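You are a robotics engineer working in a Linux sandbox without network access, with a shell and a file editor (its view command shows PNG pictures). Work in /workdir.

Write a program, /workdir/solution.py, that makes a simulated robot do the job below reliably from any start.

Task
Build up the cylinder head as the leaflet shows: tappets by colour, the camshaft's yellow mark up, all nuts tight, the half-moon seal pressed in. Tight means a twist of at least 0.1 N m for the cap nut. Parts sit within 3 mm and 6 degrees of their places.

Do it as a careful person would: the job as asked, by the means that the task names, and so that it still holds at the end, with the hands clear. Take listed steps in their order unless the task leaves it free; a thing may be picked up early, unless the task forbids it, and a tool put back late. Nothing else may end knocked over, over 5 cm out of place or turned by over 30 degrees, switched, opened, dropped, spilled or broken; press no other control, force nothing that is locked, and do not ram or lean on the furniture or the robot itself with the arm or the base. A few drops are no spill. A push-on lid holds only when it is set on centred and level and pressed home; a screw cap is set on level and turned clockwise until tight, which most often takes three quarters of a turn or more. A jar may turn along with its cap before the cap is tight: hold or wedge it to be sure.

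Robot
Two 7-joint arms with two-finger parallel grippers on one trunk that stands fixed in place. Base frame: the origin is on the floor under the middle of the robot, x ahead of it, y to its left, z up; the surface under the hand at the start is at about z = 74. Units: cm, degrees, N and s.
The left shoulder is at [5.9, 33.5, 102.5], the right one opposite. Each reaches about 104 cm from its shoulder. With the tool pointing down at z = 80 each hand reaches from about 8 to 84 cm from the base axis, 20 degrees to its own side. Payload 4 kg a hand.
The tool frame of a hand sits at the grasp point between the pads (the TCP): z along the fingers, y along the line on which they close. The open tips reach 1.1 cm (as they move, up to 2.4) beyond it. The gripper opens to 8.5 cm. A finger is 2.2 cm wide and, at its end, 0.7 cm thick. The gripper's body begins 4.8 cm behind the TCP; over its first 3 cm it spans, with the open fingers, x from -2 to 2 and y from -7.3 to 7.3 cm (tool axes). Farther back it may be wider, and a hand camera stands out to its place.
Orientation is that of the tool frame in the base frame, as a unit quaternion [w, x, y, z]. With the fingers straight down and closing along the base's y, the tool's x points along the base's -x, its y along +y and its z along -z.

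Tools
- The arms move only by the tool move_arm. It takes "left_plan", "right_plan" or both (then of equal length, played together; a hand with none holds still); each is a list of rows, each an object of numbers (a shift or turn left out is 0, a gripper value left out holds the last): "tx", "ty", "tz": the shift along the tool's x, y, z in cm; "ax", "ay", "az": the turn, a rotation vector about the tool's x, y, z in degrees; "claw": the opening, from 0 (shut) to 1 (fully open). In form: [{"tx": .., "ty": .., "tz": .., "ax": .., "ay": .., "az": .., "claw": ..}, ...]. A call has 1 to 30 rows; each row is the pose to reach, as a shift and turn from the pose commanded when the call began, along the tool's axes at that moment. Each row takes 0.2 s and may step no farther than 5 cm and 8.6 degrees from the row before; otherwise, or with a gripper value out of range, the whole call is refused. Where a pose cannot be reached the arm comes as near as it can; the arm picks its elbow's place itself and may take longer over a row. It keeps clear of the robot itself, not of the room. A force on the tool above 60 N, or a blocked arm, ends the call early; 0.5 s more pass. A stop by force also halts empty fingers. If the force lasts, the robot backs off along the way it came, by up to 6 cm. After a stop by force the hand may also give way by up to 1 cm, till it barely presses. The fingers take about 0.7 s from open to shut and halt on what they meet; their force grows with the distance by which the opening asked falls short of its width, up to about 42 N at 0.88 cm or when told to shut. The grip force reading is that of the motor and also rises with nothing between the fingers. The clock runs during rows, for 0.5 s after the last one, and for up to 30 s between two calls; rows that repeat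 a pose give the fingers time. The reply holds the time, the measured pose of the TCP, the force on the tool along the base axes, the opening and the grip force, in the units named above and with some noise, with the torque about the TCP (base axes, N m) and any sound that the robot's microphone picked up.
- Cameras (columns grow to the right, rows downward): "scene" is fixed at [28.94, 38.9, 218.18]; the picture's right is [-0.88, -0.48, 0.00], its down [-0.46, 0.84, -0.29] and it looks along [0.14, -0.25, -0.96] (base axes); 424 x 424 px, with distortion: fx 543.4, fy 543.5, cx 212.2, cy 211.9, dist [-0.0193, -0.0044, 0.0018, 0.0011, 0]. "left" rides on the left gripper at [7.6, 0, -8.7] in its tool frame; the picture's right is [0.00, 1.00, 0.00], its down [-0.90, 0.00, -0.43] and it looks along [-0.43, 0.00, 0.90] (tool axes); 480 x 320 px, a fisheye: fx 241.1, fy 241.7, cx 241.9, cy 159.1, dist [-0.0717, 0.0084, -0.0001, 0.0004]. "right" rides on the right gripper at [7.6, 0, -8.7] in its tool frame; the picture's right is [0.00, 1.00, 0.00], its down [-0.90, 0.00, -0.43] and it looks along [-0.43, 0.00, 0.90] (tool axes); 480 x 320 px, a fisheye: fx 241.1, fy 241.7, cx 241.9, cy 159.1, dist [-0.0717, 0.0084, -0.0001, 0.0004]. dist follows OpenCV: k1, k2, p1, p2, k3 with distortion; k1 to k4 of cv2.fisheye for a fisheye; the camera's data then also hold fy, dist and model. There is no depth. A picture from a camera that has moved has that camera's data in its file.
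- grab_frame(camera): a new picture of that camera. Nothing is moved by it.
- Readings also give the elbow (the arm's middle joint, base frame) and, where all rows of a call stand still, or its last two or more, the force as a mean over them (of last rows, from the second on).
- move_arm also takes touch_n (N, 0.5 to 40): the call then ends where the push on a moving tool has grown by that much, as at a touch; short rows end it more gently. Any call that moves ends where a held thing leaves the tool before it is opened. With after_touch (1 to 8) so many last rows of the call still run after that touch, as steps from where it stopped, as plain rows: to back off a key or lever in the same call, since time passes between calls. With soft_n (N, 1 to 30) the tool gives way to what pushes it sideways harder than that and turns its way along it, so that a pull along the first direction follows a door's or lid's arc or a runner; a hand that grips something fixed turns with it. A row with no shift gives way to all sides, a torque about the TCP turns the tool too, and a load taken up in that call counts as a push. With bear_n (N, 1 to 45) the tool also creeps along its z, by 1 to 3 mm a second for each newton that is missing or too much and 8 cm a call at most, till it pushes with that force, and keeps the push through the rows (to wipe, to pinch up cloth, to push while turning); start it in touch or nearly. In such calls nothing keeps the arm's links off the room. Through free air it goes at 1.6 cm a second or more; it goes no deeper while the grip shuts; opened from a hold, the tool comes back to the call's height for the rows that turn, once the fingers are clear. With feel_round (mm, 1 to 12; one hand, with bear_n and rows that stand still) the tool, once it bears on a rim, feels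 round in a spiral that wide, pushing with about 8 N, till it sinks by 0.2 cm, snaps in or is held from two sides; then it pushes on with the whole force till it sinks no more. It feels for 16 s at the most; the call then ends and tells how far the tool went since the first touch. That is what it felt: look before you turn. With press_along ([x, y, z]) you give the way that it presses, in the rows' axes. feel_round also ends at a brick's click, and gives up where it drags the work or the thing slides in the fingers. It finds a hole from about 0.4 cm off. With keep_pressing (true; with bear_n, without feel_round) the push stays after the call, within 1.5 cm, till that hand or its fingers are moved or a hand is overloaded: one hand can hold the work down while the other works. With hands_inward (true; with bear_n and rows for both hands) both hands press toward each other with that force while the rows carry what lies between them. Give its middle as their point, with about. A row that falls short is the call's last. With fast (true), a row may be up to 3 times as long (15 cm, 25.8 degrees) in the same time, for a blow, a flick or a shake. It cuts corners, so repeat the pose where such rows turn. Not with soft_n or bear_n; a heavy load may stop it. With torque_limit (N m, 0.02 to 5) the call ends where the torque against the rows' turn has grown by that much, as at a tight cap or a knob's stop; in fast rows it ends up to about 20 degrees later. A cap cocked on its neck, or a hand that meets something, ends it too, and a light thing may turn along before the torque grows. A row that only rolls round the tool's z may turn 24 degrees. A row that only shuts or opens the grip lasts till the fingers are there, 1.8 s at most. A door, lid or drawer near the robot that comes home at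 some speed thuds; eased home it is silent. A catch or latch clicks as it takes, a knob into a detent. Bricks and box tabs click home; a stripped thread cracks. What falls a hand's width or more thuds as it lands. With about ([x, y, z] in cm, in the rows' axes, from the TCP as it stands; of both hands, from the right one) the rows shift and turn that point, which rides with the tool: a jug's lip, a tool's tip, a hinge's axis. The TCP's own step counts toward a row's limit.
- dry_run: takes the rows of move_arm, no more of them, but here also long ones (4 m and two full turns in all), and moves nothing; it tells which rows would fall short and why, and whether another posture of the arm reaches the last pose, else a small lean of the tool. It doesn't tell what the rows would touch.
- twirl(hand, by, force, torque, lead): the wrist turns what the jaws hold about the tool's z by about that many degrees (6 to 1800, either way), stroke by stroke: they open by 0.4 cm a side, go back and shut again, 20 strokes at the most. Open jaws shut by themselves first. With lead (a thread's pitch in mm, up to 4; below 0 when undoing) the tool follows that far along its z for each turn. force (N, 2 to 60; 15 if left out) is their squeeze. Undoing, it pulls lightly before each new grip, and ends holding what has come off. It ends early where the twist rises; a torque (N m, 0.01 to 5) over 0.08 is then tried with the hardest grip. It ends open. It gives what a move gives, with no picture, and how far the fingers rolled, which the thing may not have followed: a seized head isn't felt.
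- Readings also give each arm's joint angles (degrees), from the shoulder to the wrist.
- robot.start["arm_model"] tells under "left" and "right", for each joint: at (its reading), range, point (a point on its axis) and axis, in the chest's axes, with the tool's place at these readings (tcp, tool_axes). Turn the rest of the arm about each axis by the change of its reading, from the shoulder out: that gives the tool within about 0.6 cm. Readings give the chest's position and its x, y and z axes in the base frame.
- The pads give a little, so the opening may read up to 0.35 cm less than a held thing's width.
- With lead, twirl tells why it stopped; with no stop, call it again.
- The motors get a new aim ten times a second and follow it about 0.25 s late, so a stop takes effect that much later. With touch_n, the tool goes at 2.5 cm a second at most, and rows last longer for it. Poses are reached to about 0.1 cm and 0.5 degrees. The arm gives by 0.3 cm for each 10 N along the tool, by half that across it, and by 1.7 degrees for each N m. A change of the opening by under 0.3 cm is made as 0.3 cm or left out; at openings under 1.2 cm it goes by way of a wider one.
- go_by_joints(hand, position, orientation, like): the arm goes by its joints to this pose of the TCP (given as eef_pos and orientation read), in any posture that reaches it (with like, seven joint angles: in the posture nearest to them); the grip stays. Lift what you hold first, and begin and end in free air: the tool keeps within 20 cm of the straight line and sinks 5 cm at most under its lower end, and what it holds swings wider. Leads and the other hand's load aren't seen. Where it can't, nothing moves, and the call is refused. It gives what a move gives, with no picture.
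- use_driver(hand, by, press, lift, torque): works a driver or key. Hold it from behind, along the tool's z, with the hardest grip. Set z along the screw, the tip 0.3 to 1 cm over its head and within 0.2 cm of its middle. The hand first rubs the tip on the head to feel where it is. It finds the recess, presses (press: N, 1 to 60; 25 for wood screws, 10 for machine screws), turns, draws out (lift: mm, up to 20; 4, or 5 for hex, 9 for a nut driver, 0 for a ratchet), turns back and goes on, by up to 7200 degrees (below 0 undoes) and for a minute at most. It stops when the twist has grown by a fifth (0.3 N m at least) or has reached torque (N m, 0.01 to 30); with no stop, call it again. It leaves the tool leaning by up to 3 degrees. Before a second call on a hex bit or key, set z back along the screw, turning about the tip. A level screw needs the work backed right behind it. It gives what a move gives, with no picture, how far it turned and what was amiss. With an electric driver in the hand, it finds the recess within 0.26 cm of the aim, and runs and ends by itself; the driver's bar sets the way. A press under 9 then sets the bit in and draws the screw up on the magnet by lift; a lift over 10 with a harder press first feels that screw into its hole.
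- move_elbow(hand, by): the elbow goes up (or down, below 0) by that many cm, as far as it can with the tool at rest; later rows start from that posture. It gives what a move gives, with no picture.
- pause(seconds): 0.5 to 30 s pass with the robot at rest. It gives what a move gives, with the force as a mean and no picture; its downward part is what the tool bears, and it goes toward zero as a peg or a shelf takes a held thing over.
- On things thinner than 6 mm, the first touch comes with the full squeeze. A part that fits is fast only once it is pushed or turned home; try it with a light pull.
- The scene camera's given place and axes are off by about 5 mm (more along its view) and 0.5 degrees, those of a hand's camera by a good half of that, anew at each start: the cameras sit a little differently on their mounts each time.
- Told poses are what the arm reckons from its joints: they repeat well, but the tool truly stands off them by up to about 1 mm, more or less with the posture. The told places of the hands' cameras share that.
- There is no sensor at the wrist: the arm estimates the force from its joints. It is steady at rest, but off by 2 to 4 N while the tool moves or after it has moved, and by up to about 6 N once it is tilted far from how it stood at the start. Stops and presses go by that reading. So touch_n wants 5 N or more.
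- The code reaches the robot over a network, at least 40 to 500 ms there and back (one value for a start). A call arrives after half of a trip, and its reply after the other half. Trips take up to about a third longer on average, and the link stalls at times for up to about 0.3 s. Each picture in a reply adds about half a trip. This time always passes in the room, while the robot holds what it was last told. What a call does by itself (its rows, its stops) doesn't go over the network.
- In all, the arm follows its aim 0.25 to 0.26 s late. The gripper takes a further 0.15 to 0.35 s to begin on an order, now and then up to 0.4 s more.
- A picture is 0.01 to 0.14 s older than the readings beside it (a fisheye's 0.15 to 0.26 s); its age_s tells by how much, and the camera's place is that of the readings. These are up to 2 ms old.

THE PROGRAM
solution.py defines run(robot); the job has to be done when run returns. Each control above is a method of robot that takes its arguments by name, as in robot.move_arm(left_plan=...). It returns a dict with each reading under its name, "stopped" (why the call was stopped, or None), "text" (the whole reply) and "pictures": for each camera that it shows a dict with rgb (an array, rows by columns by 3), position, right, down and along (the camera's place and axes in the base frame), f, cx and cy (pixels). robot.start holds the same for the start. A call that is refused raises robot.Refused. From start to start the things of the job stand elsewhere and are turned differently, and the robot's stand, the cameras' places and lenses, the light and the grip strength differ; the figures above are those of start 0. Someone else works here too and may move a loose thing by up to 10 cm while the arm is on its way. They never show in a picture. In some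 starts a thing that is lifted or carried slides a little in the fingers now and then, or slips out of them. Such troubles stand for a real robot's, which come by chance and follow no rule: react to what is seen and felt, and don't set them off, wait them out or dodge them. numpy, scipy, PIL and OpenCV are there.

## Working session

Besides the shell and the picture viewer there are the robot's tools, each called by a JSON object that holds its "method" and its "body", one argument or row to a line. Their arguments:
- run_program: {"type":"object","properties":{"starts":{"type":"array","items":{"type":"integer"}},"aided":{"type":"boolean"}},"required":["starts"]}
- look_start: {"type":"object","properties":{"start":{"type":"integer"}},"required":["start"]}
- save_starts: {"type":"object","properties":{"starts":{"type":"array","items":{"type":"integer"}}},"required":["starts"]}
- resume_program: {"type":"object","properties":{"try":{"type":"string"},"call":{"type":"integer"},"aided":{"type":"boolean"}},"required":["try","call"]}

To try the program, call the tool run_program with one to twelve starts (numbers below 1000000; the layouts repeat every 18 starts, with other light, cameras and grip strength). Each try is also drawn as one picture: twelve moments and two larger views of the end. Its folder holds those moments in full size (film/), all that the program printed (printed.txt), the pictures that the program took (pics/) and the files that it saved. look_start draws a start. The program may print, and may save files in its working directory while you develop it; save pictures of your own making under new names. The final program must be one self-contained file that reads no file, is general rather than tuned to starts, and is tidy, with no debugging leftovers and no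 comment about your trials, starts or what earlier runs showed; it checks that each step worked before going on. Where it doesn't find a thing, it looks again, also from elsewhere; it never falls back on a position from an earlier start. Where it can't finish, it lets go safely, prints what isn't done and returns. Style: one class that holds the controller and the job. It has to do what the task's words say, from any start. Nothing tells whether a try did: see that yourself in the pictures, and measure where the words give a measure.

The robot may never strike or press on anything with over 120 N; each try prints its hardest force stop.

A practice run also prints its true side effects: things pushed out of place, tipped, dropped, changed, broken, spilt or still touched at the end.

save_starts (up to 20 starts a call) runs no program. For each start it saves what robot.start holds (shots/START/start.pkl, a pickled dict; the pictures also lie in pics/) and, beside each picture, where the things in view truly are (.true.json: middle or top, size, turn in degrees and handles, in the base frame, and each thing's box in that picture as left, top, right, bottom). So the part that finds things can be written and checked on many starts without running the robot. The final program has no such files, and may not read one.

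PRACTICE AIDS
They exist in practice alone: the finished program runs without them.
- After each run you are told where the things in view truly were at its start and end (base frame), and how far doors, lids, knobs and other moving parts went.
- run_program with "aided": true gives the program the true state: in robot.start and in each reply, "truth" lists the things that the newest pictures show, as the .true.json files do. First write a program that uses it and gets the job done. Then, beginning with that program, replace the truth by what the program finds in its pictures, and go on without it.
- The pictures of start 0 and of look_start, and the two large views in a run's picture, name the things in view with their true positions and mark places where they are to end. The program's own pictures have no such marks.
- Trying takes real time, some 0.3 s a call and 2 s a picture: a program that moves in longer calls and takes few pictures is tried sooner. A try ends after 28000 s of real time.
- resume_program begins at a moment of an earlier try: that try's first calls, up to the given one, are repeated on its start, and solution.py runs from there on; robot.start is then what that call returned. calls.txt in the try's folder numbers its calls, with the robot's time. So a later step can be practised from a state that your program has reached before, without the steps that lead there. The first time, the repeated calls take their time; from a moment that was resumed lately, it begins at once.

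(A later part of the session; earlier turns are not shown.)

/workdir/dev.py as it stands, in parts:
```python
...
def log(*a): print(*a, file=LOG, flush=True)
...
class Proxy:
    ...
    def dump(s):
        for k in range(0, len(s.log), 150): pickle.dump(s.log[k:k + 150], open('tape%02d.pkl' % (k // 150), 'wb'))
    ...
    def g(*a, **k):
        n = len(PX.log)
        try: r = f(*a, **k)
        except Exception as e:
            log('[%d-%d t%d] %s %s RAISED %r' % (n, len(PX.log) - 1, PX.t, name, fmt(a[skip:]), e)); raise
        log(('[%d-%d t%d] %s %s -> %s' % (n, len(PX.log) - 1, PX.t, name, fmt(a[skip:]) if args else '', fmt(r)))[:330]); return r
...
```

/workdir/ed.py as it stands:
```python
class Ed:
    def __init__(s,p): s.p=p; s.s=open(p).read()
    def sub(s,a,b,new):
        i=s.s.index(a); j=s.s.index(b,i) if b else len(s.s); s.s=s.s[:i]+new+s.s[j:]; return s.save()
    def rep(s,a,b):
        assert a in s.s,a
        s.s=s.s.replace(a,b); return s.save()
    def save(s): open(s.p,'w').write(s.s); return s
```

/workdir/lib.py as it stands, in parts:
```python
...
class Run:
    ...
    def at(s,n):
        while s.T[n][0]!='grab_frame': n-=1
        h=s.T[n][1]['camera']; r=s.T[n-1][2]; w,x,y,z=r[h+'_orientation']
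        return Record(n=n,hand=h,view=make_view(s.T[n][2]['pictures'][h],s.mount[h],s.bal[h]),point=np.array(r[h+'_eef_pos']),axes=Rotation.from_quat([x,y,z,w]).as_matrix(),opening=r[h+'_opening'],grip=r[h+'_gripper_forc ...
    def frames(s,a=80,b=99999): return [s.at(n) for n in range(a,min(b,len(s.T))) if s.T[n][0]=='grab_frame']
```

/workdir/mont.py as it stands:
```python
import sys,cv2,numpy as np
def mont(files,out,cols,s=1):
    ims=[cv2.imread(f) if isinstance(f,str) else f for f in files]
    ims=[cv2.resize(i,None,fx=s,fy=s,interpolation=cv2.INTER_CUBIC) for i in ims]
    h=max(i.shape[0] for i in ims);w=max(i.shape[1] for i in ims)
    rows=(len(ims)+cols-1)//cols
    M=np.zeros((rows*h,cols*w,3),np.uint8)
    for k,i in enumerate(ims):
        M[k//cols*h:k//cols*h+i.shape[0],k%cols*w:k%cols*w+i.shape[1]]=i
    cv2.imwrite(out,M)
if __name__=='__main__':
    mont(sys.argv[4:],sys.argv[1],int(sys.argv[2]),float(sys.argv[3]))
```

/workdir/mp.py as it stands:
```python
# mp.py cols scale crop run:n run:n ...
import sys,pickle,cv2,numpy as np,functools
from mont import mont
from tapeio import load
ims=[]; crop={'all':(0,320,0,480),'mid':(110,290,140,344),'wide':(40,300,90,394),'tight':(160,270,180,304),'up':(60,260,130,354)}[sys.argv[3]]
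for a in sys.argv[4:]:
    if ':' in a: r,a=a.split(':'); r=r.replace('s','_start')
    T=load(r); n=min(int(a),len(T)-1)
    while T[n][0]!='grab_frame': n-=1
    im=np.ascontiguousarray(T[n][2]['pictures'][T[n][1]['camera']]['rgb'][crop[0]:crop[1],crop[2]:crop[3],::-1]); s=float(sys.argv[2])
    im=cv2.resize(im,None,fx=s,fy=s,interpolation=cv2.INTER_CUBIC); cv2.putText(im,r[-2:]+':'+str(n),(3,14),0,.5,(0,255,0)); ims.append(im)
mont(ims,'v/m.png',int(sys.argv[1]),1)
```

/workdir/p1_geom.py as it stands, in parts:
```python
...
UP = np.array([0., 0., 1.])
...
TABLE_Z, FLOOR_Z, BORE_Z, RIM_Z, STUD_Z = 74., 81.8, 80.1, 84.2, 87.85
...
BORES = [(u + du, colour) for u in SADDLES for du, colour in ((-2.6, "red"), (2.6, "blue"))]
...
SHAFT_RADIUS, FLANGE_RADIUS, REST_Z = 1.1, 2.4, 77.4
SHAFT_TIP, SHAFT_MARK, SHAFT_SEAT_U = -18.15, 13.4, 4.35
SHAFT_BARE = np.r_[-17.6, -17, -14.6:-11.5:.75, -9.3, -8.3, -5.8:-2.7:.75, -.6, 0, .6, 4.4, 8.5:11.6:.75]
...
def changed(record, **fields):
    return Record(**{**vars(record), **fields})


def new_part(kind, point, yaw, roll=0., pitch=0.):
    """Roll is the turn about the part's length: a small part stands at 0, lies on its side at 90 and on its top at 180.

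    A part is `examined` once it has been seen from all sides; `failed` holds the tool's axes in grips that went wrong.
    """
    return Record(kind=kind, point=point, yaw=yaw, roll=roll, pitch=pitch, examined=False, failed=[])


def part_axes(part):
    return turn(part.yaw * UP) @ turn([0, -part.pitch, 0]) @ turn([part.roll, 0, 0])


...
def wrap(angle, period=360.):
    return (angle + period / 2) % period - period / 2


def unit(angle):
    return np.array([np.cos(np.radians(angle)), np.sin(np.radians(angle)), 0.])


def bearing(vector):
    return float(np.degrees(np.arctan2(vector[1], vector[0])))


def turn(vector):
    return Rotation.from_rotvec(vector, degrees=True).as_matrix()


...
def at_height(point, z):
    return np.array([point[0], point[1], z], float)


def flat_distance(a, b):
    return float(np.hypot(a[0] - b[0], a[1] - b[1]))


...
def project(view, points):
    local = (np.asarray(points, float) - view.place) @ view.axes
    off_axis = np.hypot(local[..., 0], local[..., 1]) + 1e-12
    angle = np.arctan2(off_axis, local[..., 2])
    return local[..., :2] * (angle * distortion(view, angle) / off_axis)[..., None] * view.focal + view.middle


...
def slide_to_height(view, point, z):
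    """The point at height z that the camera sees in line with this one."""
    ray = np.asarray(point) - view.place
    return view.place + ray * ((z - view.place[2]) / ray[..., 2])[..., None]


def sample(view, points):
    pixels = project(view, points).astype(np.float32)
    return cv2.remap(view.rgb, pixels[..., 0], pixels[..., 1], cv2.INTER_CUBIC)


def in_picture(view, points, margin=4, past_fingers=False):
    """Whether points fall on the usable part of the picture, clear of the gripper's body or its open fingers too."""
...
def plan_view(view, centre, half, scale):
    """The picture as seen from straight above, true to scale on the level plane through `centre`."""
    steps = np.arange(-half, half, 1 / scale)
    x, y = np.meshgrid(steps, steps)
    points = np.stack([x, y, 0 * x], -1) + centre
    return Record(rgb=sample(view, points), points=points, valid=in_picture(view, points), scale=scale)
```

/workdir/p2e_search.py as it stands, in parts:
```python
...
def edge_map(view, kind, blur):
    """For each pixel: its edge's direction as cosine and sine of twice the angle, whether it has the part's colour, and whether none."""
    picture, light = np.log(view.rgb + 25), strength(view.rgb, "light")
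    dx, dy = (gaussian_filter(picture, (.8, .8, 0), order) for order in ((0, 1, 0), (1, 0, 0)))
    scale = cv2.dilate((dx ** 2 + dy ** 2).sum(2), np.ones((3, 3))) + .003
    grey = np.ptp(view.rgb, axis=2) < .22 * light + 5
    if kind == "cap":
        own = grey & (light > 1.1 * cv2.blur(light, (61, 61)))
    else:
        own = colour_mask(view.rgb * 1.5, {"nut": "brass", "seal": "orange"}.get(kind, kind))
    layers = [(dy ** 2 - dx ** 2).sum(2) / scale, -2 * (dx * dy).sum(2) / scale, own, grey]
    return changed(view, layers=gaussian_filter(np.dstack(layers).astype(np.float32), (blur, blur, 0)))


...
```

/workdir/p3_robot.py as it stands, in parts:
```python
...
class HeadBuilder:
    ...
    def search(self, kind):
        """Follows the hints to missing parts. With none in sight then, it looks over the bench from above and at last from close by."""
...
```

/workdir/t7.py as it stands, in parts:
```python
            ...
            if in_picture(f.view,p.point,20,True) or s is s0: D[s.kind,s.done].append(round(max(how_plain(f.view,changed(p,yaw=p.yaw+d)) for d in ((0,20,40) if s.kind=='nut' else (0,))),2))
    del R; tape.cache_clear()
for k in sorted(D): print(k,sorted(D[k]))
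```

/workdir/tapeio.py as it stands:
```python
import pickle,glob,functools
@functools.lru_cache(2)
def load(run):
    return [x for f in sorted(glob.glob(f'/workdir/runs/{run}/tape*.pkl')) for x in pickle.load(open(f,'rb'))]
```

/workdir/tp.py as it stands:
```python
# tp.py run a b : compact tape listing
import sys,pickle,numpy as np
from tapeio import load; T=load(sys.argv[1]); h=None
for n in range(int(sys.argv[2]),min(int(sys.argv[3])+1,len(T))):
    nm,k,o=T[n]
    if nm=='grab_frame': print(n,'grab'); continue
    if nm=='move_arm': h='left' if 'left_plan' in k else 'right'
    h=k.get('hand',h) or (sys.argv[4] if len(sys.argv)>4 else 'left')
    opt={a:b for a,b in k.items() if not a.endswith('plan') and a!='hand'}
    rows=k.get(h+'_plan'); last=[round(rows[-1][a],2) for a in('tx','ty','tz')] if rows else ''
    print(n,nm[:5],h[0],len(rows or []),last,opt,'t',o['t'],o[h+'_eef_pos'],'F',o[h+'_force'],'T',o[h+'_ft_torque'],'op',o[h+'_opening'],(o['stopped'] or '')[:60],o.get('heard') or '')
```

View /workdir/v/m.png

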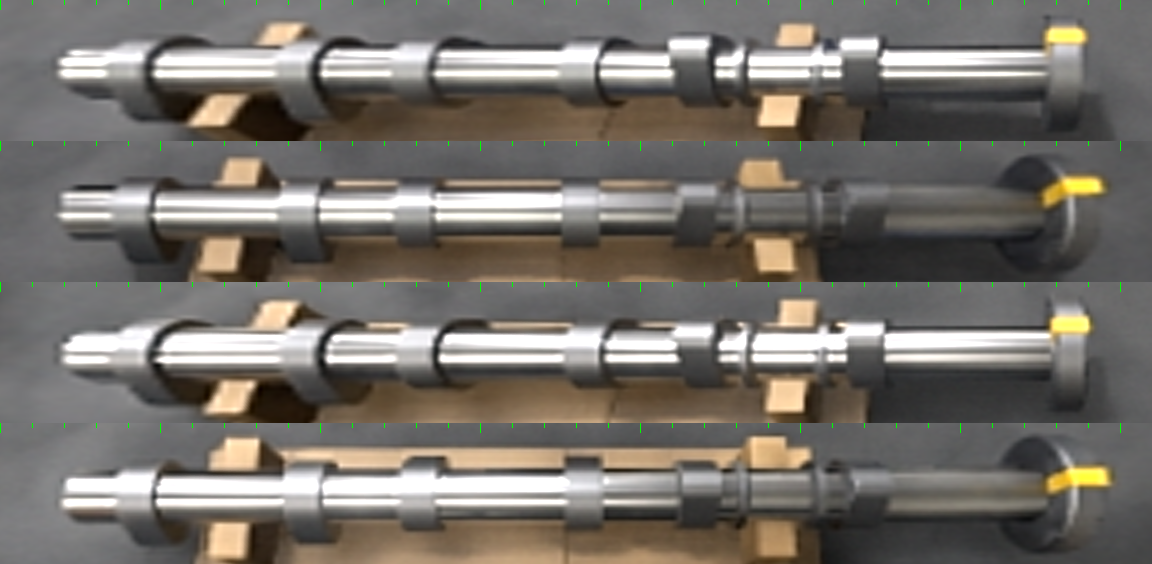

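```bash
cd /workdir; grep -e '^\[\(86[89]\|8[7-9][0-9]\|90[0-9]\)-' runs/018_start19/log.txt | cut -c1-200; python3 tp.py 018_start19 905 927 | grep -v -e grab -e pause | cut -c1-175; python3 mp.py 4 1.3 wide 018s19:904 909 914 921
```

```text
[868-868 t1249] approach [camshaft] -> {left {camshaft [51.05,4.68,84.2] yaw=100.37 roll=-20.0} grip(180,w2.2,c0.00) room=0.83 score=0.77 direct=True}
[869-888 t1272] pick [{left {camshaft [51.02,4.88,84.2] yaw=100.37 roll=-20.0} grip(180,w2.2,c0.00) room=0.83 score=0.77 direct=True}] -> None
[905-905 t1295] approach [camshaft] -> {left {camshaft [51.05,4.68,84.2] yaw=100.37 roll=-20.0} grip(180,w2.2,c0.00) room=0.83 score=0.77 direct=True}
[906-913 t1304] pick [{left {camshaft [51.05,4.68,84.2] yaw=100.37 roll=-20.0} grip(180,w2.2,c0.00) room=0.83 score=0.77 direct=True}] -> None
905 move_ l 5 [2.7, 11.63, 2.35] {'fast': True} t 1295.0 [46.81, 3.88, 95.93] F [-0.8, 1.4, -0.4] T [-0.02, -0.15, -0.17] op 8.52  
906 move_ l 4 [-0.04, -0.01, 6.48] {} t 1296.9 [49.02, 4.32, 89.87] F [-0.8, 1.6, -0.7] T [-0.1, -0.19, -0.26] op 3.19  
909 move_ l 1 [0.01, -0.0, 1.02] {} t 1299.1 [49.38, 4.39, 88.95] F [-2.1, 1.1, -0.9] T [0.06, -0.33, -0.3] op 3.19  
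910 move_ l 9 [0.01, 0.04, 3.52] {'touch_n': 8.0} t 1301.5 [50.48, 4.56, 85.58] F [-2.0, 0.6, -1.8] T [0.0, -0.35, -0.22] op 3.24  
911 move_ l 1 [0.0, 0.0, 0.0] {} t 1302.9 [50.49, 4.69, 85.6] F [-0.9, 3.0, -0.7] T [0.05, -0.17, -0.28] op 2.21  
914 move_ l 8 [0.13, 0.01, -11.02] {} t 1306.5 [46.78, 3.85, 96.0] F [-2.8, 0.4, -9.6] T [0.2, -0.53, -0.37] op 2.21  
915 move_ l 5 [-0.31, -3.05, 4.35] {'fast': False} t 1308.1 [51.06, 4.92, 92.9] F [-1.5, -0.8, -6.4] T [0.24, -0.19, -0.11] op 2.21  
918 move_ l 1 [-0.06, 0.02, 0.34] {} t 1310.3 [51.04, 4.99, 92.51] F [-1.9, -1.9, -7.1] T [0.41, -0.41, -0.15] op 2.21  
919 move_ l 10 [0.03, 0.01, 4.61] {'touch_n': 7.0} t 1313.1 [51.02, 4.98, 87.88] F [-2.4, 0.3, -6.1] T [0.25, -0.37, -0.03] op 2.21  
922 move_ l 1 [0.04, 0.05, 0.18] {} t 1315.2 [50.99, 4.9, 87.77] F [-2.6, 0.6, -6.2] T [0.09, -0.38, 0.07] op 2.21  
923 move_ l 13 [-0.03, -0.02, 2.42] {'touch_n': 7.0} t 1318.8 [50.98, 4.9, 85.71] F [-2.8, 0.3, -4.7] T [-0.05, -0.43, -0.01] op 2.21 stopped in row 13 (left hand): the force 
924 move_ l 1 [-0.02, -0.02, 0.01] {} t 1319.6 [51.0, 4.95, 85.78] F [-4.9, 0.1, -3.8] T [-0.2, -0.62, -0.09] op 2.21  
925 move_ l 1 [0.0, 0.0, 0.0] {} t 1320.8 [51.04, 5.0, 85.73] F [-1.6, 1.7, -0.5] T [-0.12, -0.31, -0.09] op 2.93  
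926 move_ l 2 [-0.0, 0.0, -3.0] {} t 1321.8 [51.01, 4.97, 88.73] F [-1.3, -1.4, 1.2] T [0.33, -0.27, -0.12] op 2.93  
927 move_ l 8 [-11.33, 0.63, -8.71] {'fast': True} t 1324.2 [48.32, 15.94, 97.48] F [-0.5, 0.0, 0.1] T [0.1, -0.14, -0.11] op 8.52  
```

View /workdir/v/m.png

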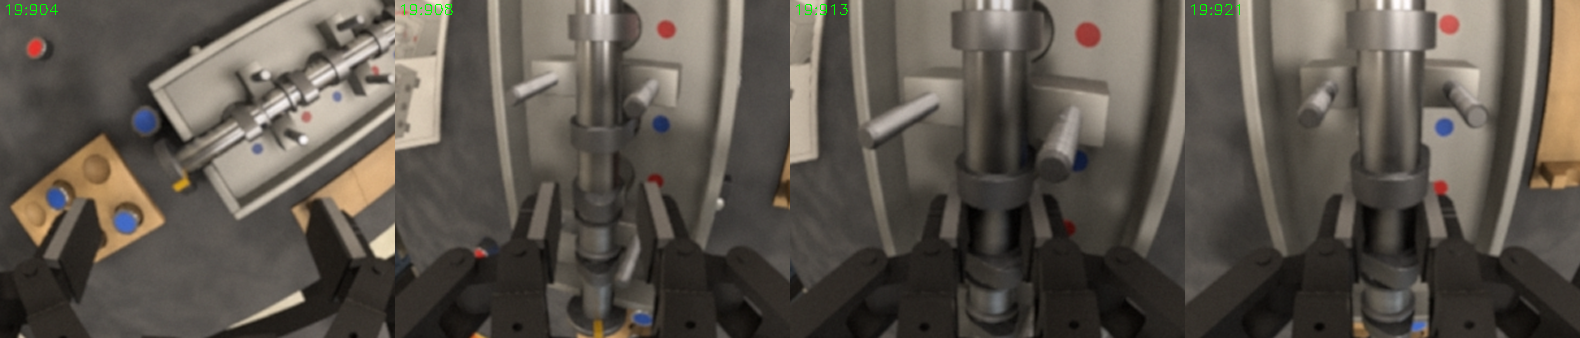

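```bash
cd /workdir; cat > p2f_shape.py <<'E'


def shaft_edges():
    """Points of the camshaft's edges, along it, across the line of sight and toward the camera; with a weight below 0 they run across it."""
    steps = [(u - SHAFT_SEAT_U + side * .6, CAM_RADIUS) for u, _ in BORES for side in (-1, 1)]
    steps += [(SHAFT_TIP, SHAFT_RADIUS), (SHAFT_MARK - .55, FLANGE_RADIUS), (SHAFT_MARK + .45, FLANGE_RADIUS)]
    rings = [(u, w, np.sqrt(radius ** 2 - w ** 2)) for u, radius in steps for w in (-.6, 0, .6)]
    sides = [(u, side * SHAFT_RADIUS, 0) for u in SHAFT_BARE for side in (-1, 1)]
    return np.array(rings + sides), np.repeat([-.5 / len(rings), .5 / len(sides)], [len(rings), len(sides)])


def normalised(vectors):
    return vectors / np.linalg.norm(vectors, axis=-1, keepdims=True)


def shaft_likeness(maps, points, ways):
    """How well the edge maps show a camshaft at each of these points, with its flange in each of these directions."""
    edges, weights = shaft_edges()
    total, shown = 0, .5
    for view in maps:
        across = normalised(np.cross(view.place - points, ways))
        places = points[:, None] + edges @ np.stack([ways, across, np.cross(ways, across)], 1)
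        pixels = project(view, places).astype(np.float32)
        dx, dy = normalised(project(view, places + .2 * np.where(weights[:, None] > 0, ways[:, None], across[:, None])) - pixels).T
        layers = cv2.remap(view.layers, pixels[..., 0], pixels[..., 1], cv2.INTER_LINEAR).T
        seen = in_picture(view, places, 8, True) * weights
        total, shown = total + (seen.T * (layers[0] * (dx ** 2 - dy ** 2) + layers[1] * 2 * dx * dy)).sum(0), shown + np.abs(seen).sum(1)
    return total / shown


def sight_shaft(view, z):
    """The point and direction at which one view looks most like a camshaft that lies level at this height."""
    plan, (edges, weights) = plan_view(view, at_height(view.place, z), 36, 4), shaft_edges()
    layers = edge_map(plan, "cap", .8).layers * in_picture(view, plan.points, 8, True)[..., None]
    best = 0, None, None
    for yaw in range(0, 360, 2):
        pattern = np.zeros((149, 149), np.float32)
        columns, rows, _ = np.rint(turn(yaw * UP) @ edges.T * plan.scale + 74).astype(int)
        np.add.at(pattern, (rows, columns), weights)
        match = cv2.filter2D(layers[..., :2] @ unit(2 * yaw)[:2].astype(np.float32), -1, pattern, borderType=cv2.BORDER_CONSTANT)
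        best = max(best, (match.max(), plan.points.reshape(-1, 3)[match.argmax()], unit(yaw)), key=lambda sight: sight[0])
    return best[1:]


def climb_shaft(maps, point, way, steps):
    """Shifts and swings a camshaft in ever smaller steps till the edge maps show it best."""
    nudges = np.array(list(product((0, -1, 1), repeat=5)))
    nudges = nudges[np.abs(nudges).sum(1) <= 2]
    for step in steps:
        for _ in range(8):
            across = normalised(np.cross(UP, way))
            frame = np.array([way, across, np.cross(way, across)])
            points, ways = point + step * nudges[:, :3] @ frame, normalised(way + step / 10 * nudges[:, 3:] @ frame[1:])
            scores = shaft_likeness(maps, points, ways)
            point, way = points[scores.argmax()], ways[scores.argmax()]
            if scores.argmax() == 0:
                break
    return changed(new_part("camshaft", point, bearing(way), pitch=np.degrees(np.arcsin(way[2]))), score=scores.max())


def find_shaft(views):
    """The camshaft's likeliest pose but for its roll: what one view shows is slid and swung along its lines of sight till all agree."""
    rough, fine = ([edge_map(view, "cap", blur) for view in views] for blur in (1.3, .5))
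    best = Record(score=0.)
    for z in (REST_Z, 75.9, 79., 81.5, RIM_Z, 87., 89.):
        for view in views:
            point, way = sight_shaft(view, z)
            across = normalised(np.cross(view.place - point, way))
            middles = slide_to_height(view, np.tile(point - SHAFT_SEAT_U * way, (9, 1)), z + np.linspace(-2, 2, 9))
            ways = [side * turn(swing * across) @ way for swing in range(-24, 25, 2) for side in (-1, 1)]
            middles, ways = np.array(list(product(middles, ways))).swapaxes(0, 1)
            scores = shaft_likeness(rough, middles + SHAFT_SEAT_U * ways, ways)
            k = scores.argmax()
            if scores[k] > .5 * best.score:
                best = max(best, climb_shaft(fine, middles[k] + SHAFT_SEAT_U * ways[k], ways[k], (.3, .15)), key=lambda shaft: shaft.score)
            LOGS.append((z, round(scores[k], 2)))
        if best.score > SHAFT_PLAIN:
            break
    return best
E
cat > a.py <<'E'
from lib import *
import time
CAM_RADIUS=1.5; SHAFT_PLAIN=.2; exec(open('p2f_shape.py').read())
def case(r,a,b,place,true):
    global LOGS; LOGS=[]
    R=Run(r); V=[f.view for f in R.frames(a,b)]; place=R.head['left'].origin if place is None else place
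    V=sorted(V,key=lambda v:flat_distance(slide_to_height(v,v.place+v.axes[:,2],77.),place)+50*(v.place[2]<108))[:6]; t=time.time(); s=find_shaft(V)
    print(r[-2:],np.round(s.point-2.15*part_axes(s)[:,0],1),'y%.1f p%.1f s%.2f'%(wrap(s.yaw-180),s.pitch,s.score),true,'%.0fs'%(time.time()-t),[float(l[1]) for l in LOGS][:12])
if __name__=='__main__':
  for s,n,p in ((25,153,(33.7,10.9,78.5,-87)),(26,368,(40.3,12.4,77.4,-78)),(19,395,(33,2,77)),(21,137,(38.8,5.3,77.2,-120)),(23,139,(41.5,1.4,77.7,-123)),(30,185,None),(30,3,(25.8,7.7,75.9,-92)),(24,3,(36.5,-7.6,77.4,-85))):
    case('018_start%d'%s,n,n+41 if n>3 else 78,None,p)
E
cp a.py t9.py; OMP_NUM_THREADS=1 timeout 550 python3 a.py
```

```text
<string>:55: RuntimeWarning: invalid value encountered in log
Traceback (most recent call last):
  File "/workdir/a.py", line 11, in <module>
    case('018_start%d'%s,n,n+41 if n>3 else 78,None,p)
    ~~~~^^^^^^^^^^^^^^^^^^^^^^^^^^^^^^^^^^^^^^^^^^^^^^
  File "/workdir/a.py", line 7, in case
    V=sorted(V,key=lambda v:flat_distance(slide_to_height(v,v.place+v.axes[:,2],77.),place)+50*(v.place[2]<108))[:6]; t=time.time(); s=find_shaft(V)
                                                                                                                                       ~~~~~~~~~~^^^
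  File "<string>", line 68, in find_shaft
TypeError: unsupported operand type(s) for -: 'float' and 'NoneType'
```

```bash
cd /workdir; sed -i 's/np.log(view.rgb + 25)/np.log(view.rgb.clip(0) + 25)/' p2e_search.py; OMP_NUM_THREADS=1 timeout 550 python3 t9.py
```

```text
25 [55.3  9.7 75.9] y-86.1 p-10.2 s0.23 (33.7, 10.9, 78.5, -87) 5s [0.19, 0.19, 0.17, 0.15, 0.19, 0.0]
26 [ 91.1 -41.8  75.1] y12.7 p1.2 s0.25 (40.3, 12.4, 77.4, -78) 5s [0.17, 0.0, 0.14, 0.15, 0.17, 0.2]
19 [33.4 -1.1 76.3] y-108.9 p7.9 s0.24 (33, 2, 77) 5s [0.14, 0.14, -0.02, 0.19, 0.11, 0.2]
21 [65.3  2.4 78.8] y-93.0 p1.1 s0.23 (38.8, 5.3, 77.2, -120) 4s [0.19, -0.01, -0.01, 0.01, 0.18, 0.13]
23 [ 72.4 -14.3  74.8] y72.8 p-3.9 s0.21 (41.5, 1.4, 77.7, -123) 5s [0.15, 0.15, 0.12, -0.0, 0.04, 0.12]
30 [53.9  3.6 78.9] y-92.2 p-18.6 s0.23 None 5s [0.03, -0.06, 0.12, 0.12, 0.2, 0.13]
30 [28.5  0.9 84.5] y74.8 p-20.1 s0.21 (25.8, 7.7, 75.9, -92) 27s [0.11, -0.01, 0.1, 0.08, 0.12, 0.13, 0.1, -0.04, 0.11, 0.02, 0.12, 0.12]
24 [60.4 -7.1 77. ] y95.8 p-1.1 s0.26 (36.5, -7.6, 77.4, -85) 5s [0.08, 0.11, 0.21, 0.19, 0.13, 0.08]
```

```bash
cd /workdir; cat > a.py <<'E'
from lib import *
import os
from tapeio import load
# store compact shaft cases: views + true pose
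out=[]
for r in ['017_start%d'%s for s in (5,6,7,9,11,14,15,16)]+['018_start%d'%s for s in (18,19,20,21,22,23,24,25,26,30)]:
    R=Run(r); m=re.search(r'pick \[\{\w+ \{camshaft (\[.*?\]) yaw=(\S+)(.*?)\}',R.log); p=np.array(ast.literal_eval(m[1]))
    e=re.search(r'\[(\d+)-(\d+) t\d+\] examine_shaft',R.log)
    def pack(a,b): return [changed(f.view,rgb=f.view.rgb.astype(np.float16)) for f in R.frames(a,b)]
    c=Record(name=r,head=R.head['left'],views=pack(3,78),close=pack(int(e[1]),int(e[2])+1),true=new_part('camshaft',p,float(m[2]),pitch=1.5*('pitch' in m[3])))
    pickle.dump(c,open(f'states/sh_{r}.pkl','wb'))
    D={'018_start25':(153,(33.7,10.9,78.5,-87)),'018_start26':(368,(40.3,12.4,77.4,-78)),'018_start19':(395,(33.4,-1.1,76.3,-109)),'018_start21':(137,(38.8,5.3,77.2,-120)),'018_start23':(139,(41.5,1.4,77.7,-123)),'018_start30':(185,(0,0,0,0))}
    if r in D:
        n,t=D[r]; pickle.dump(changed(c,name=r+'d',views=pack(n,n+39),close=[],true=new_part('camshaft',np.array(t[:3])+2.15*unit(t[3]+180),t[3]+180)),open(f'states/sh_{r}d.pkl','wb'))
    if hasattr(load,'cache_clear'): load.cache_clear()
E
OMP_NUM_THREADS=1 python3 a.py; cat > a.py <<'E'
from lib import *
A=[];B=[]
for f in sorted(glob.glob('states/sh_*[0-9].pkl')):
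    c=pickle.load(open(f,'rb')); p=c.true.point; d=part_axes(c.true)[:,0]
    for L,V in ((A,c.views),(B,c.close)):
      for v in V:
        if not in_picture(v,p+np.outer((-16,0,12),d),8,True).all() or np.linalg.norm(v.place-p)>52 or v.place[2]<100: continue
        v=edge_map(changed(v,rgb=v.rgb.astype(np.float32)),'cap',.5); t=v.place-p; t-=t@d*d; t/=np.linalg.norm(t); nn=np.cross(d,t)
        a,b=np.meshgrid(np.arange(-20,16,1/32),np.arange(-2.7,2.7,1/20))
        P=p+a[...,None]*d+b[...,None]*nn+np.sqrt(np.clip(1.3**2-b**2,0,9))[...,None]*t; px=project(v,P).astype(np.float32); e=project(v,P+.2*d)-px; e/=np.linalg.norm(e,axis=2,keepdims=True)
        l=cv2.remap(v.layers,px[...,0],px[...,1],1); g=np.log(sample(v,P).clip(0).mean(2)+25)
        L.append((l[...,0]*(e[...,0]**2-e[...,1]**2)+2*l[...,1]*e[...,0]*e[...,1],g-g.mean()))
print(len(A),len(B)); ims=[]
for L in (A,B):
    m=np.mean(L,0); ims+=[128+m[0]*200,128+m[1]*120]
im=cv2.cvtColor(np.vstack(ims).clip(0,255).astype(np.uint8),cv2.COLOR_GRAY2BGR)
for u in range(-20,16): im[:5+5*(u%5==0),int((u+20)*32)]=(0,255,0)
cv2.imwrite('v/m.png',im)
E
OMP_NUM_THREADS=1 python3 a.py
```

```text
75 32
```

View /workdir/v/m.png

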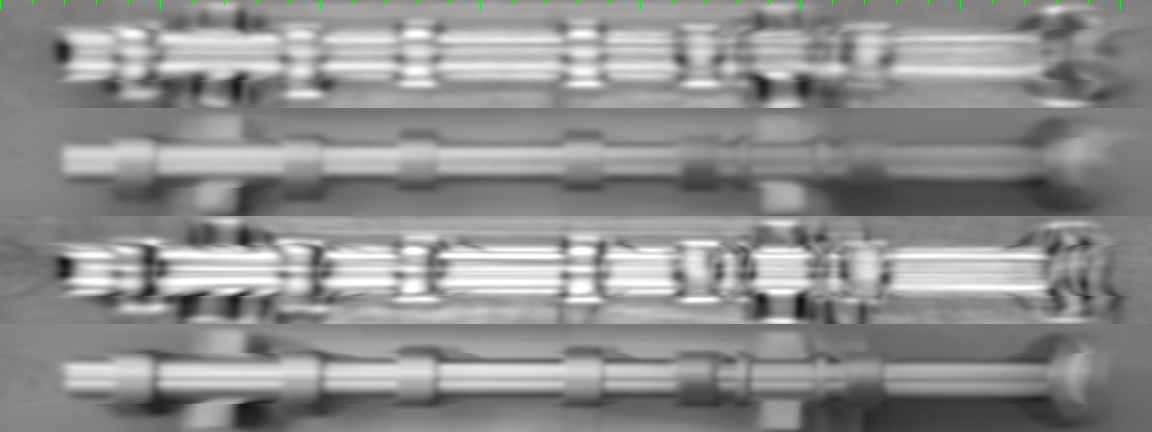

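```bash
cd /workdir; cat > e.py <<'E'
from ed import Ed
Ed('p2f_shape.py').sub('def shaft_edges','def normalised','''def shaft_edges():
    """Points of the camshaft, along it, across the line of sight and toward the camera. Their weights tell how its edges run there:
    lengthwise on the bare shaft, crosswise at the steps. They cancel out along any plain straight edge.
    """
    cams = [u - SHAFT_SEAT_U for u, _ in BORES]
    steps = [(u + side * .6, CAM_RADIUS) for u in cams for side in (-1, 1)] + [(u, CAM_RADIUS) for u in SHAFT_COLLARS]
    steps += [(SHAFT_TIP, SHAFT_RADIUS)] * 2 + [(SHAFT_MARK - .55, SHAFT_RADIUS), (SHAFT_MARK + .45, FLANGE_RADIUS)]
    across = np.linspace(-.9, .9, 5)
    edges = [(u, w, np.sqrt(radius ** 2 - w ** 2), -1 / len(steps)) for u, radius in steps for w in across]
    edges += [(u, w, np.sqrt(SHAFT_RADIUS ** 2 - w ** 2), 1 / len(SHAFT_BARE)) for u in SHAFT_BARE for w in across]
    return np.array(edges)[:, :3], np.array(edges)[:, 3] / len(across)


''').rep('''    return total / shown
''','''    return 2 * total / shown
''').rep('total, shown = 0, .5','total, shown = 0, 1.5')
E
python3 e.py; cat > t9.py <<'E'
from lib import *
import time
CAM_RADIUS=1.4; SHAFT_PLAIN=float(sys.argv[2]); SHAFT_COLLARS=(3.05,5.6); exec(open('p2f_shape.py').read())
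for f in sorted(glob.glob('states/sh_%s.pkl'%sys.argv[1])):
    c=pickle.load(open(f,'rb')); LOGS=[]; V=[changed(v,rgb=v.rgb.astype(np.float32)) for v in c.views]
    V=sorted(V,key=lambda v:flat_distance(slide_to_height(v,v.place+v.axes[:,2],77.),c.head.origin)+50*(v.place[2]<110))[:6]; t=time.time(); s=find_shaft(V)
    print(c.name[-8:],np.round((s.point-c.true.point)@part_axes(c.true),1),'y%.1f p%.1f s%.2f'%(wrap(s.yaw-c.true.yaw),s.pitch,s.score),'%.0fs'%(time.time()-t),[int(l[1]*100) for l in LOGS][:12])
E
export OMP_NUM_THREADS=1; timeout 550 python3 t9.py '018*' .22 > o1 & timeout 550 python3 t9.py '017*' .22; wait; cat o1
```

```text
_start11 [ 10.2 -29.3  -3.2] y172.3 p-11.5 s0.28 5s [-12, -8, -4, -10, 16, 0]
_start14 [ -5.7 -10.4   6.8] y172.8 p-14.3 s0.43 29s [9, -9, -6, -8, -6, 9, -12, -14, -6, -9, -9, 5]
_start15 [ 2.9 -9.6  3.3] y-179.9 p14.5 s0.34 5s [-15, -6, 16, -7, 1, -5]
_start16 [ 21.1 -23.    2. ] y-178.4 p31.6 s0.42 19s [-7, 1, -10, 8, 16, -3, -13, -15, 14, -9, -4, -6]
7_start5 [ 17.5 -22.7   0.9] y179.9 p18.5 s0.42 5s [-6, 19, -5, 5, 26, -4]
7_start6 [ -2.5 -10.3   8.6] y-4.3 p16.6 s0.45 23s [-10, -9, -3, -11, -3, 0, -8, -15, -9, -12, -2, -5]
7_start7 [ 18.4 -22.6   1.9] y-179.6 p22.3 s0.38 5s [-12, -4, -16, -3, -3, 24]
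7_start9 [ 19.7 -22.4  -0.2] y178.6 p17.8 s0.38 5s [-16, -12, 2, 31, -10, 4]
_start18 [ 21.  -23.    0.3] y-178.2 p25.6 s0.40 15s [-7, -2, 2, -4, 13, 2, -15, 5, -6, -9, 12, 2]
_start19 [-27.6 -34.3  -0.6] y9.7 p33.9 s0.22 5s [-8, -19, 3, 2, 6, -4]
start19d [14.5 -4.3  3.4] y31.6 p-20.9 s0.34 15s [-11, 1, -5, 4, 1, -4, -15, -6, -8, -6, -2, -4]
_start20 [ 19.9 -22.6  -0.6] y-179.9 p19.5 s0.41 5s [-9, -1, 3, 31, 16, -3]
_start21 [ 17.3 -22.6   2.3] y178.9 p21.5 s0.44 5s [-3, 9, -6, 0, 18, 0]
start21d [ 26.6 -13.3   1.4] y-152.9 p19.8 s0.46 5s [-5, -8, -5, -7, 17, 4]
_start22 [ -6.4 -22.5   3.3] y-177.4 p11.8 s0.45 15s [6, 11, 3, -1, 19, 7, -4, -9, -10, -3, -8, -2]
_start23 [ 18.6 -22.7   0.5] y179.7 p19.3 s0.43 5s [-6, 9, -13, -1, 23, 7]
start23d [ 24.2 -13.3   0.6] y-160.8 p19.3 s0.42 5s [-7, -6, -1, 4, 24, 7]
_start24 [ -2.6 -10.1   5.1] y3.1 p-12.3 s0.39 22s [-9, -10, -15, -10, 3, 7, -17, 7, -2, -13, -4, 0]
_start25 [ 17.5 -22.6   1.8] y179.6 p19.8 s0.42 5s [-10, -9, -18, -9, -7, 35]
start25d [ 17.3 -20.5   1.7] y-179.9 p22.3 s0.41 5s [-2, -9, -16, -16, -5, 31]
_start26 [ 12.7 -22.1   1.8] y0.6 p-9.4 s0.38 5s [-17, -4, -9, -12, 33, 0]
start26d [-62.  -35.4  10.1] y-74.3 p12.3 s0.31 32s [-8, -13, -7, 0, 0, 0, -3, -9, -9, -9, -5, -5]
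_start30 [  0.1 -15.7   4.4] y176.9 p-2.7 s0.29 5s [-6, -7, 16, -6, -8, -3]
start30d [-38.7  12.2  79.8] y-6.0 p-15.6 s0.22 14s [-11, -12, -3, -5, -3, -1, -14, -7, 18, 0, -3, 5]
```

```bash
cd /workdir; sed -i 's/places + .2 \* np.where(weights\[:, None\] > 0, ways\[:, None\], across\[:, None\]))/places + .2 * ways[:, None])/' p2f_shape.py; export OMP_NUM_THREADS=1; timeout 550 python3 t9.py '018*' .3 > o1 & timeout 550 python3 t9.py '017*' .3; wait; cat o1
```

```text
_start11 [-0.2  0.2  0.4] y1.2 p-3.9 s0.18 31s [6, 5, 6, 5, 9, 4, 7, 7, 7, 11, 9, 7]
_start14 [ -3.8 -45.3   1.8] y-90.1 p3.1 s0.18 31s [7, 6, 8, 6, 9, 8, 9, 9, 3, 4, 7, 7]
_start15 [ -2.4 -20.2   4.1] y-90.1 p24.4 s0.17 32s [8, 9, 10, 6, 11, 10, 8, 9, 8, 8, 12, 8]
_start16 [ -7.  -14.9   2.7] y171.6 p-1.1 s0.16 32s [7, 7, 6, 6, 6, 6, 9, 10, 9, 8, 7, 6]
7_start5 [ -4.5 -20.5   1.2] y-91.3 p17.2 s0.18 33s [6, 7, 11, 9, 8, 5, 12, 9, 5, 9, 7, 10]
7_start6 [-2.3 -7.5  1.7] y90.3 p-8.7 s0.17 31s [9, 8, 5, 7, 8, 8, 5, 8, 5, 5, 8, 8]
7_start7 [-11.7  -8.8   5. ] y-90.1 p-2.1 s0.17 31s [8, 6, 10, 7, 9, 7, 7, 11, 8, 7, 7, 6]
7_start9 [-12.6 -11.9   0.2] y84.1 p-1.1 s0.19 30s [10, 9, 7, 8, 10, 8, 8, 8, 7, 6, 12, 9]
_start18 [-8.7  3.2  6.2] y-84.0 p-6.0 s0.17 31s [6, 9, 7, 8, 5, 8, 7, 10, 7, 7, 6, 6]
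_start19 [22.9 -8.8 -0.8] y-83.1 p0.1 s0.18 31s [6, 8, 7, 14, 6, 9, 11, 9, 8, 6, 6, 10]
start19d [25.3  2.8 -0.1] y-61.6 p0.1 s0.19 32s [6, 9, 8, 13, 10, 9, 5, 9, 8, 10, 7, 9]
_start20 [-10.   -7.1   4.9] y82.8 p10.3 s0.20 31s [7, 5, 8, 8, 7, 7, 7, 7, 8, 10, 7, 10]
_start21 [ 9.1 -6.3 -2.5] y86.1 p0.2 s0.16 32s [11, 6, 5, 8, 8, 5, 10, 8, 8, 7, 9, 9]
start21d [-15.  -18.1   4.1] y123.2 p-12.1 s0.17 31s [6, 10, 4, 8, 7, 7, 10, 7, 6, 8, 7, 6]
_start22 [22.4 -8.8 -0.8] y-80.8 p0.1 s0.21 30s [8, 10, 7, 16, 6, 4, 9, 9, 6, 6, 10, 9]
_start23 [-7.7  3.2  5.9] y-86.4 p1.4 s0.18 30s [8, 9, 8, 5, 7, 8, 8, 6, 7, 8, 8, 10]
start23d [-17.6 -11.4   3.8] y113.0 p0.0 s0.15 29s [6, 6, 11, 8, 8, 8, 6, 8, 6, 8, 7, 9]
_start24 [ -6.8 -13.8   3.3] y170.3 p2.0 s0.18 29s [7, 8, 9, 5, 7, 8, 9, 7, 7, 5, 9, 7]
_start25 [ -6.4 -13.2   3.9] y174.4 p7.0 s0.16 31s [6, 6, 9, 5, 9, 8, 11, 5, 6, 5, 8, 8]
start25d [ -2.3 -12.4   1.4] y2.7 p5.7 s0.18 31s [9, 6, 9, 6, 8, 8, 7, 10, 8, 8, 8, 9]
_start26 [ -4.4 -18.1   7.9] y-89.0 p-12.4 s0.17 31s [8, 7, 12, 8, 7, 9, 8, 10, 4, 7, 8, 6]
start26d [ -4.  -17.9   7.9] y-86.8 p-12.5 s0.16 32s [6, 6, 4, 7, 8, 6, 8, 10, 4, 7, 5, 7]
_start30 [ 0.1  0.1 -0.1] y1.0 p1.7 s0.24 30s [6, 5, 8, 8, 5, 11, 9, 9, 16, 9, 10, 9]
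start30d [-45.3  -4.6  82.4] y-96.0 p-2.7 s0.16 32s [8, 7, 8, 8, 9, 9, 8, 10, 9, 8, 9, 10]
```

```bash
cd /workdir; cat > t10.py <<'E'
from lib import *
CAM_RADIUS=1.4; SHAFT_COLLARS=(3.05,5.6); exec(open('p2f_shape.py').read())
for f in sorted(glob.glob('states/sh_%s.pkl'%sys.argv[1])):
    c=pickle.load(open(f,'rb')); V=[changed(v,rgb=v.rgb.astype(np.float32)) for v in c.views+c.close]; p=c.true.point; d=part_axes(c.true)[:,0]; o=[]
    for k,v in enumerate(V):
        if not in_picture(v,p+np.outer((-16,-8,0,12),d),8,True).all() or np.linalg.norm(v.place-p)>55: continue
        q,w=sight_shaft(v,p[2]); sc=[shaft_likeness([edge_map(v,'cap',b)],p[None],d[None])[0]*3.5/2 for b in (1.3,.5)]
        o.append('%d:d%d %d/%d %s'%(k,np.linalg.norm(v.place-p),100*sc[0],100*sc[1],'HIT' if abs(w@d)>.99 and flat_distance(q-4.35*w,p-4.35*d)<1.5 else '-'))
    print(c.name[-4:],' | '.join(o))
E
OMP_NUM_THREADS=1 python3 t10.py '017*'
```

```text
rt11 11:d42 24/34 HIT | 23:d28 45/57 HIT | 24:d27 37/52 -
rt14 0:d40 22/34 - | 11:d39 16/18 - | 16:d41 25/39 - | 21:d27 31/34 - | 22:d27 39/41 - | 23:d26 35/40 -
rt15 0:d39 18/20 - | 11:d38 18/20 - | 18:d35 26/40 - | 22:d28 40/55 - | 23:d27 37/39 -
rt16 0:d38 24/26 - | 11:d38 18/22 - | 18:d35 28/45 - | 22:d27 43/51 - | 23:d26 38/44 -
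art5 0:d38 21/28 - | 10:d27 34/44 - | 11:d39 17/18 - | 22:d28 36/41 - | 23:d27 34/38 -
art6 0:d39 26/34 - | 8:d34 25/27 - | 11:d38 12/16 - | 16:d43 21/31 - | 21:d27 31/36 - | 22:d27 38/44 - | 23:d26 35/38 -
art7 0:d38 20/20 - | 5:d47 19/29 - | 10:d27 29/34 - | 11:d39 16/21 - | 18:d35 28/43 - | 22:d28 40/58 - | 23:d27 34/45 -
art9 0:d38 20/26 - | 11:d39 13/15 - | 16:d45 21/30 - | 18:d35 24/34 - | 23:d28 37/45 - | 24:d26 34/40 -
```

```bash
cd /workdir; cat > e.py <<'E'
from ed import Ed
Ed('p2f_shape.py').sub('''        pattern = np.zeros((149, 149)''','        best = max(best, (match','''        patterns = np.zeros((2, 149, 149), np.float32)
        columns, rows, _ = np.rint(turn(yaw * UP) @ edges.T * plan.scale + 74).astype(int)
        np.add.at(patterns, ((weights < 0) * 1, rows, columns), weights)
        lengthwise = layers[..., :2] @ unit(2 * yaw)[:2].astype(np.float32)
        bare, steps = (cv2.filter2D(lengthwise, -1, pattern, borderType=cv2.BORDER_CONSTANT) for pattern in patterns)
        match = bare + np.minimum(steps, 0)
''').sub('''        total, shown = total + (seen.T''','    return 2 * total','''        lengthwise = seen.T * (layers[0] * (dx ** 2 - dy ** 2) + layers[1] * 2 * dx * dy)
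        total = total + lengthwise[weights > 0].sum(0) + np.minimum(lengthwise[weights < 0].sum(0), 0)
        shown = shown + np.abs(seen).sum(1)
''')
E
python3 e.py; export OMP_NUM_THREADS=1;  python3 t10.py '017*' > o1 & timeout 550 python3 t9.py '018*d' .2; wait; cat o1
```

```text
start19d [0.4 1.2 1.3] y0.5 p8.5 s0.22 9s [6, 2, 7, 10, 8, 7]
start21d [ -0.9 -14.4   5. ] y-149.8 p-2.9 s0.15 57s [8, 1, 7, 8, 7, 4, 7, 6, 7, 8, 8, 4]
start23d [0.  0.2 0. ] y-0.1 p-5.2 s0.26 23s [5, 6, 8, 7, 8, 0, 5, 6, 6, 8, 8, 3]
start25d [-0.1  0.  -0.3] y1.0 p-1.7 s0.25 24s [9, 6, 8, 6, 5, 8, 6, 6, 5, 5, 3, 8]
start26d [-0.  -0.1  0. ] y0.4 p0.5 s0.25 9s [2, 1, 7, 15, 7, 4]
start30d [-44.8  -4.7  82.4] y-96.2 p-3.6 s0.14 55s [5, 3, 7, 1, 6, 4, 5, 4, 7, 1, 5, 2]
rt11 11:d42 24/34 HIT | 23:d28 45/51 HIT | 24:d27 37/52 HIT
rt14 0:d40 22/34 - | 11:d39 16/18 - | 16:d41 25/36 HIT | 21:d27 31/34 - | 22:d27 39/41 - | 23:d26 35/40 -
rt15 0:d39 18/20 - | 11:d38 18/20 - | 18:d35 26/40 - | 22:d28 40/46 HIT | 23:d27 37/37 -
rt16 0:d38 24/26 HIT | 11:d38 18/22 - | 18:d35 28/44 HIT | 22:d27 43/45 - | 23:d26 38/39 -
art5 0:d38 21/28 - | 10:d27 34/44 - | 11:d39 17/18 - | 22:d28 36/41 - | 23:d27 34/38 -
art6 0:d39 26/34 - | 8:d34 25/27 HIT | 11:d38 12/16 - | 16:d43 21/31 HIT | 21:d27 31/36 - | 22:d27 38/38 - | 23:d26 35/35 -
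art7 0:d38 20/20 - | 5:d47 19/29 - | 10:d27 29/34 - | 11:d39 16/21 - | 18:d35 28/43 HIT | 22:d28 40/49 - | 23:d27 34/43 -
art9 0:d38 20/26 - | 11:d39 13/15 - | 16:d45 21/30 HIT | 18:d35 24/34 - | 23:d28 37/45 - | 24:d26 34/40 -
```

```bash
cd /workdir; cat > e.py <<'E'
from ed import Ed
Ed('p2f_shape.py').sub('''    plan, (edges, weights) = plan_view''','    best = 0, None','''    plan, (edges, weights) = plan_view(view, at_height(view.place, z + 1.2), 36, 8), shaft_edges()
    layers = (edge_map(plan, "cap", 1.2).layers * in_picture(view, plan.points, 8, True)[..., None])[::2, ::2]
    points = slide_to_height(view, plan.points[::2, ::2], z).reshape(-1, 3)
''').rep('* plan.scale + 74','* 4 + 74').rep('plan.points.reshape(-1, 3)[match','points[match')
E
python3 e.py; export OMP_NUM_THREADS=1;  python3 t10.py '017*' > o1 & timeout 550 python3 t9.py '018*d' .2; wait; cat o1 | sed 's/ [0-9]*\/[0-9]*//g'
```

```text
start19d [0.3 1.3 1.2] y-0.1 p8.7 s0.21 10s [4, 4, 8, 10, 6, 7]
start21d [-0.   0.   0.3] y2.0 p7.5 s0.22 20s [7, 6, 7, 4, 7, 4, 7, 7, 9, 11, 7, 4]
start23d [0.1 0.2 0.1] y-0.2 p-4.8 s0.25 10s [7, 4, 16, 15, 7, 6]
start25d [-0.1 -0.2  0. ] y-0.1 p0.0 s0.28 9s [6, 2, 17, 17, 4, 8]
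start26d [-0.  -0.2  0.4] y0.0 p1.7 s0.25 10s [2, 1, 16, 13, 7, 2]
start30d [-66.7  56.7  88.5] y153.0 p-10.2 s0.14 71s [6, 3, 7, 7, 4, 9, 4, 4, 7, 8, 6, 6]
rt11 11:d42 HIT | 23:d28 HIT | 24:d27 HIT
rt14 0:d40 HIT | 11:d39 HIT | 16:d41 HIT | 21:d27 HIT | 22:d27 HIT | 23:d26 HIT
rt15 0:d39 HIT | 11:d38 HIT | 18:d35 HIT | 22:d28 HIT | 23:d27 HIT
rt16 0:d38 HIT | 11:d38 HIT | 18:d35 HIT | 22:d27 HIT | 23:d26 HIT
art5 0:d38 HIT | 10:d27 HIT | 11:d39 HIT | 22:d28 HIT | 23:d27 HIT
art6 0:d39 HIT | 8:d34 HIT | 11:d38 HIT | 16:d43 HIT | 21:d27 HIT | 22:d27 HIT | 23:d26 HIT
art7 0:d38 HIT | 5:d47 HIT | 10:d27 HIT | 11:d39 HIT | 18:d35 HIT | 22:d28 HIT | 23:d27 HIT
art9 0:d38 HIT | 11:d39 HIT | 16:d45 HIT | 18:d35 HIT | 23:d28 HIT | 24:d26 HIT
```

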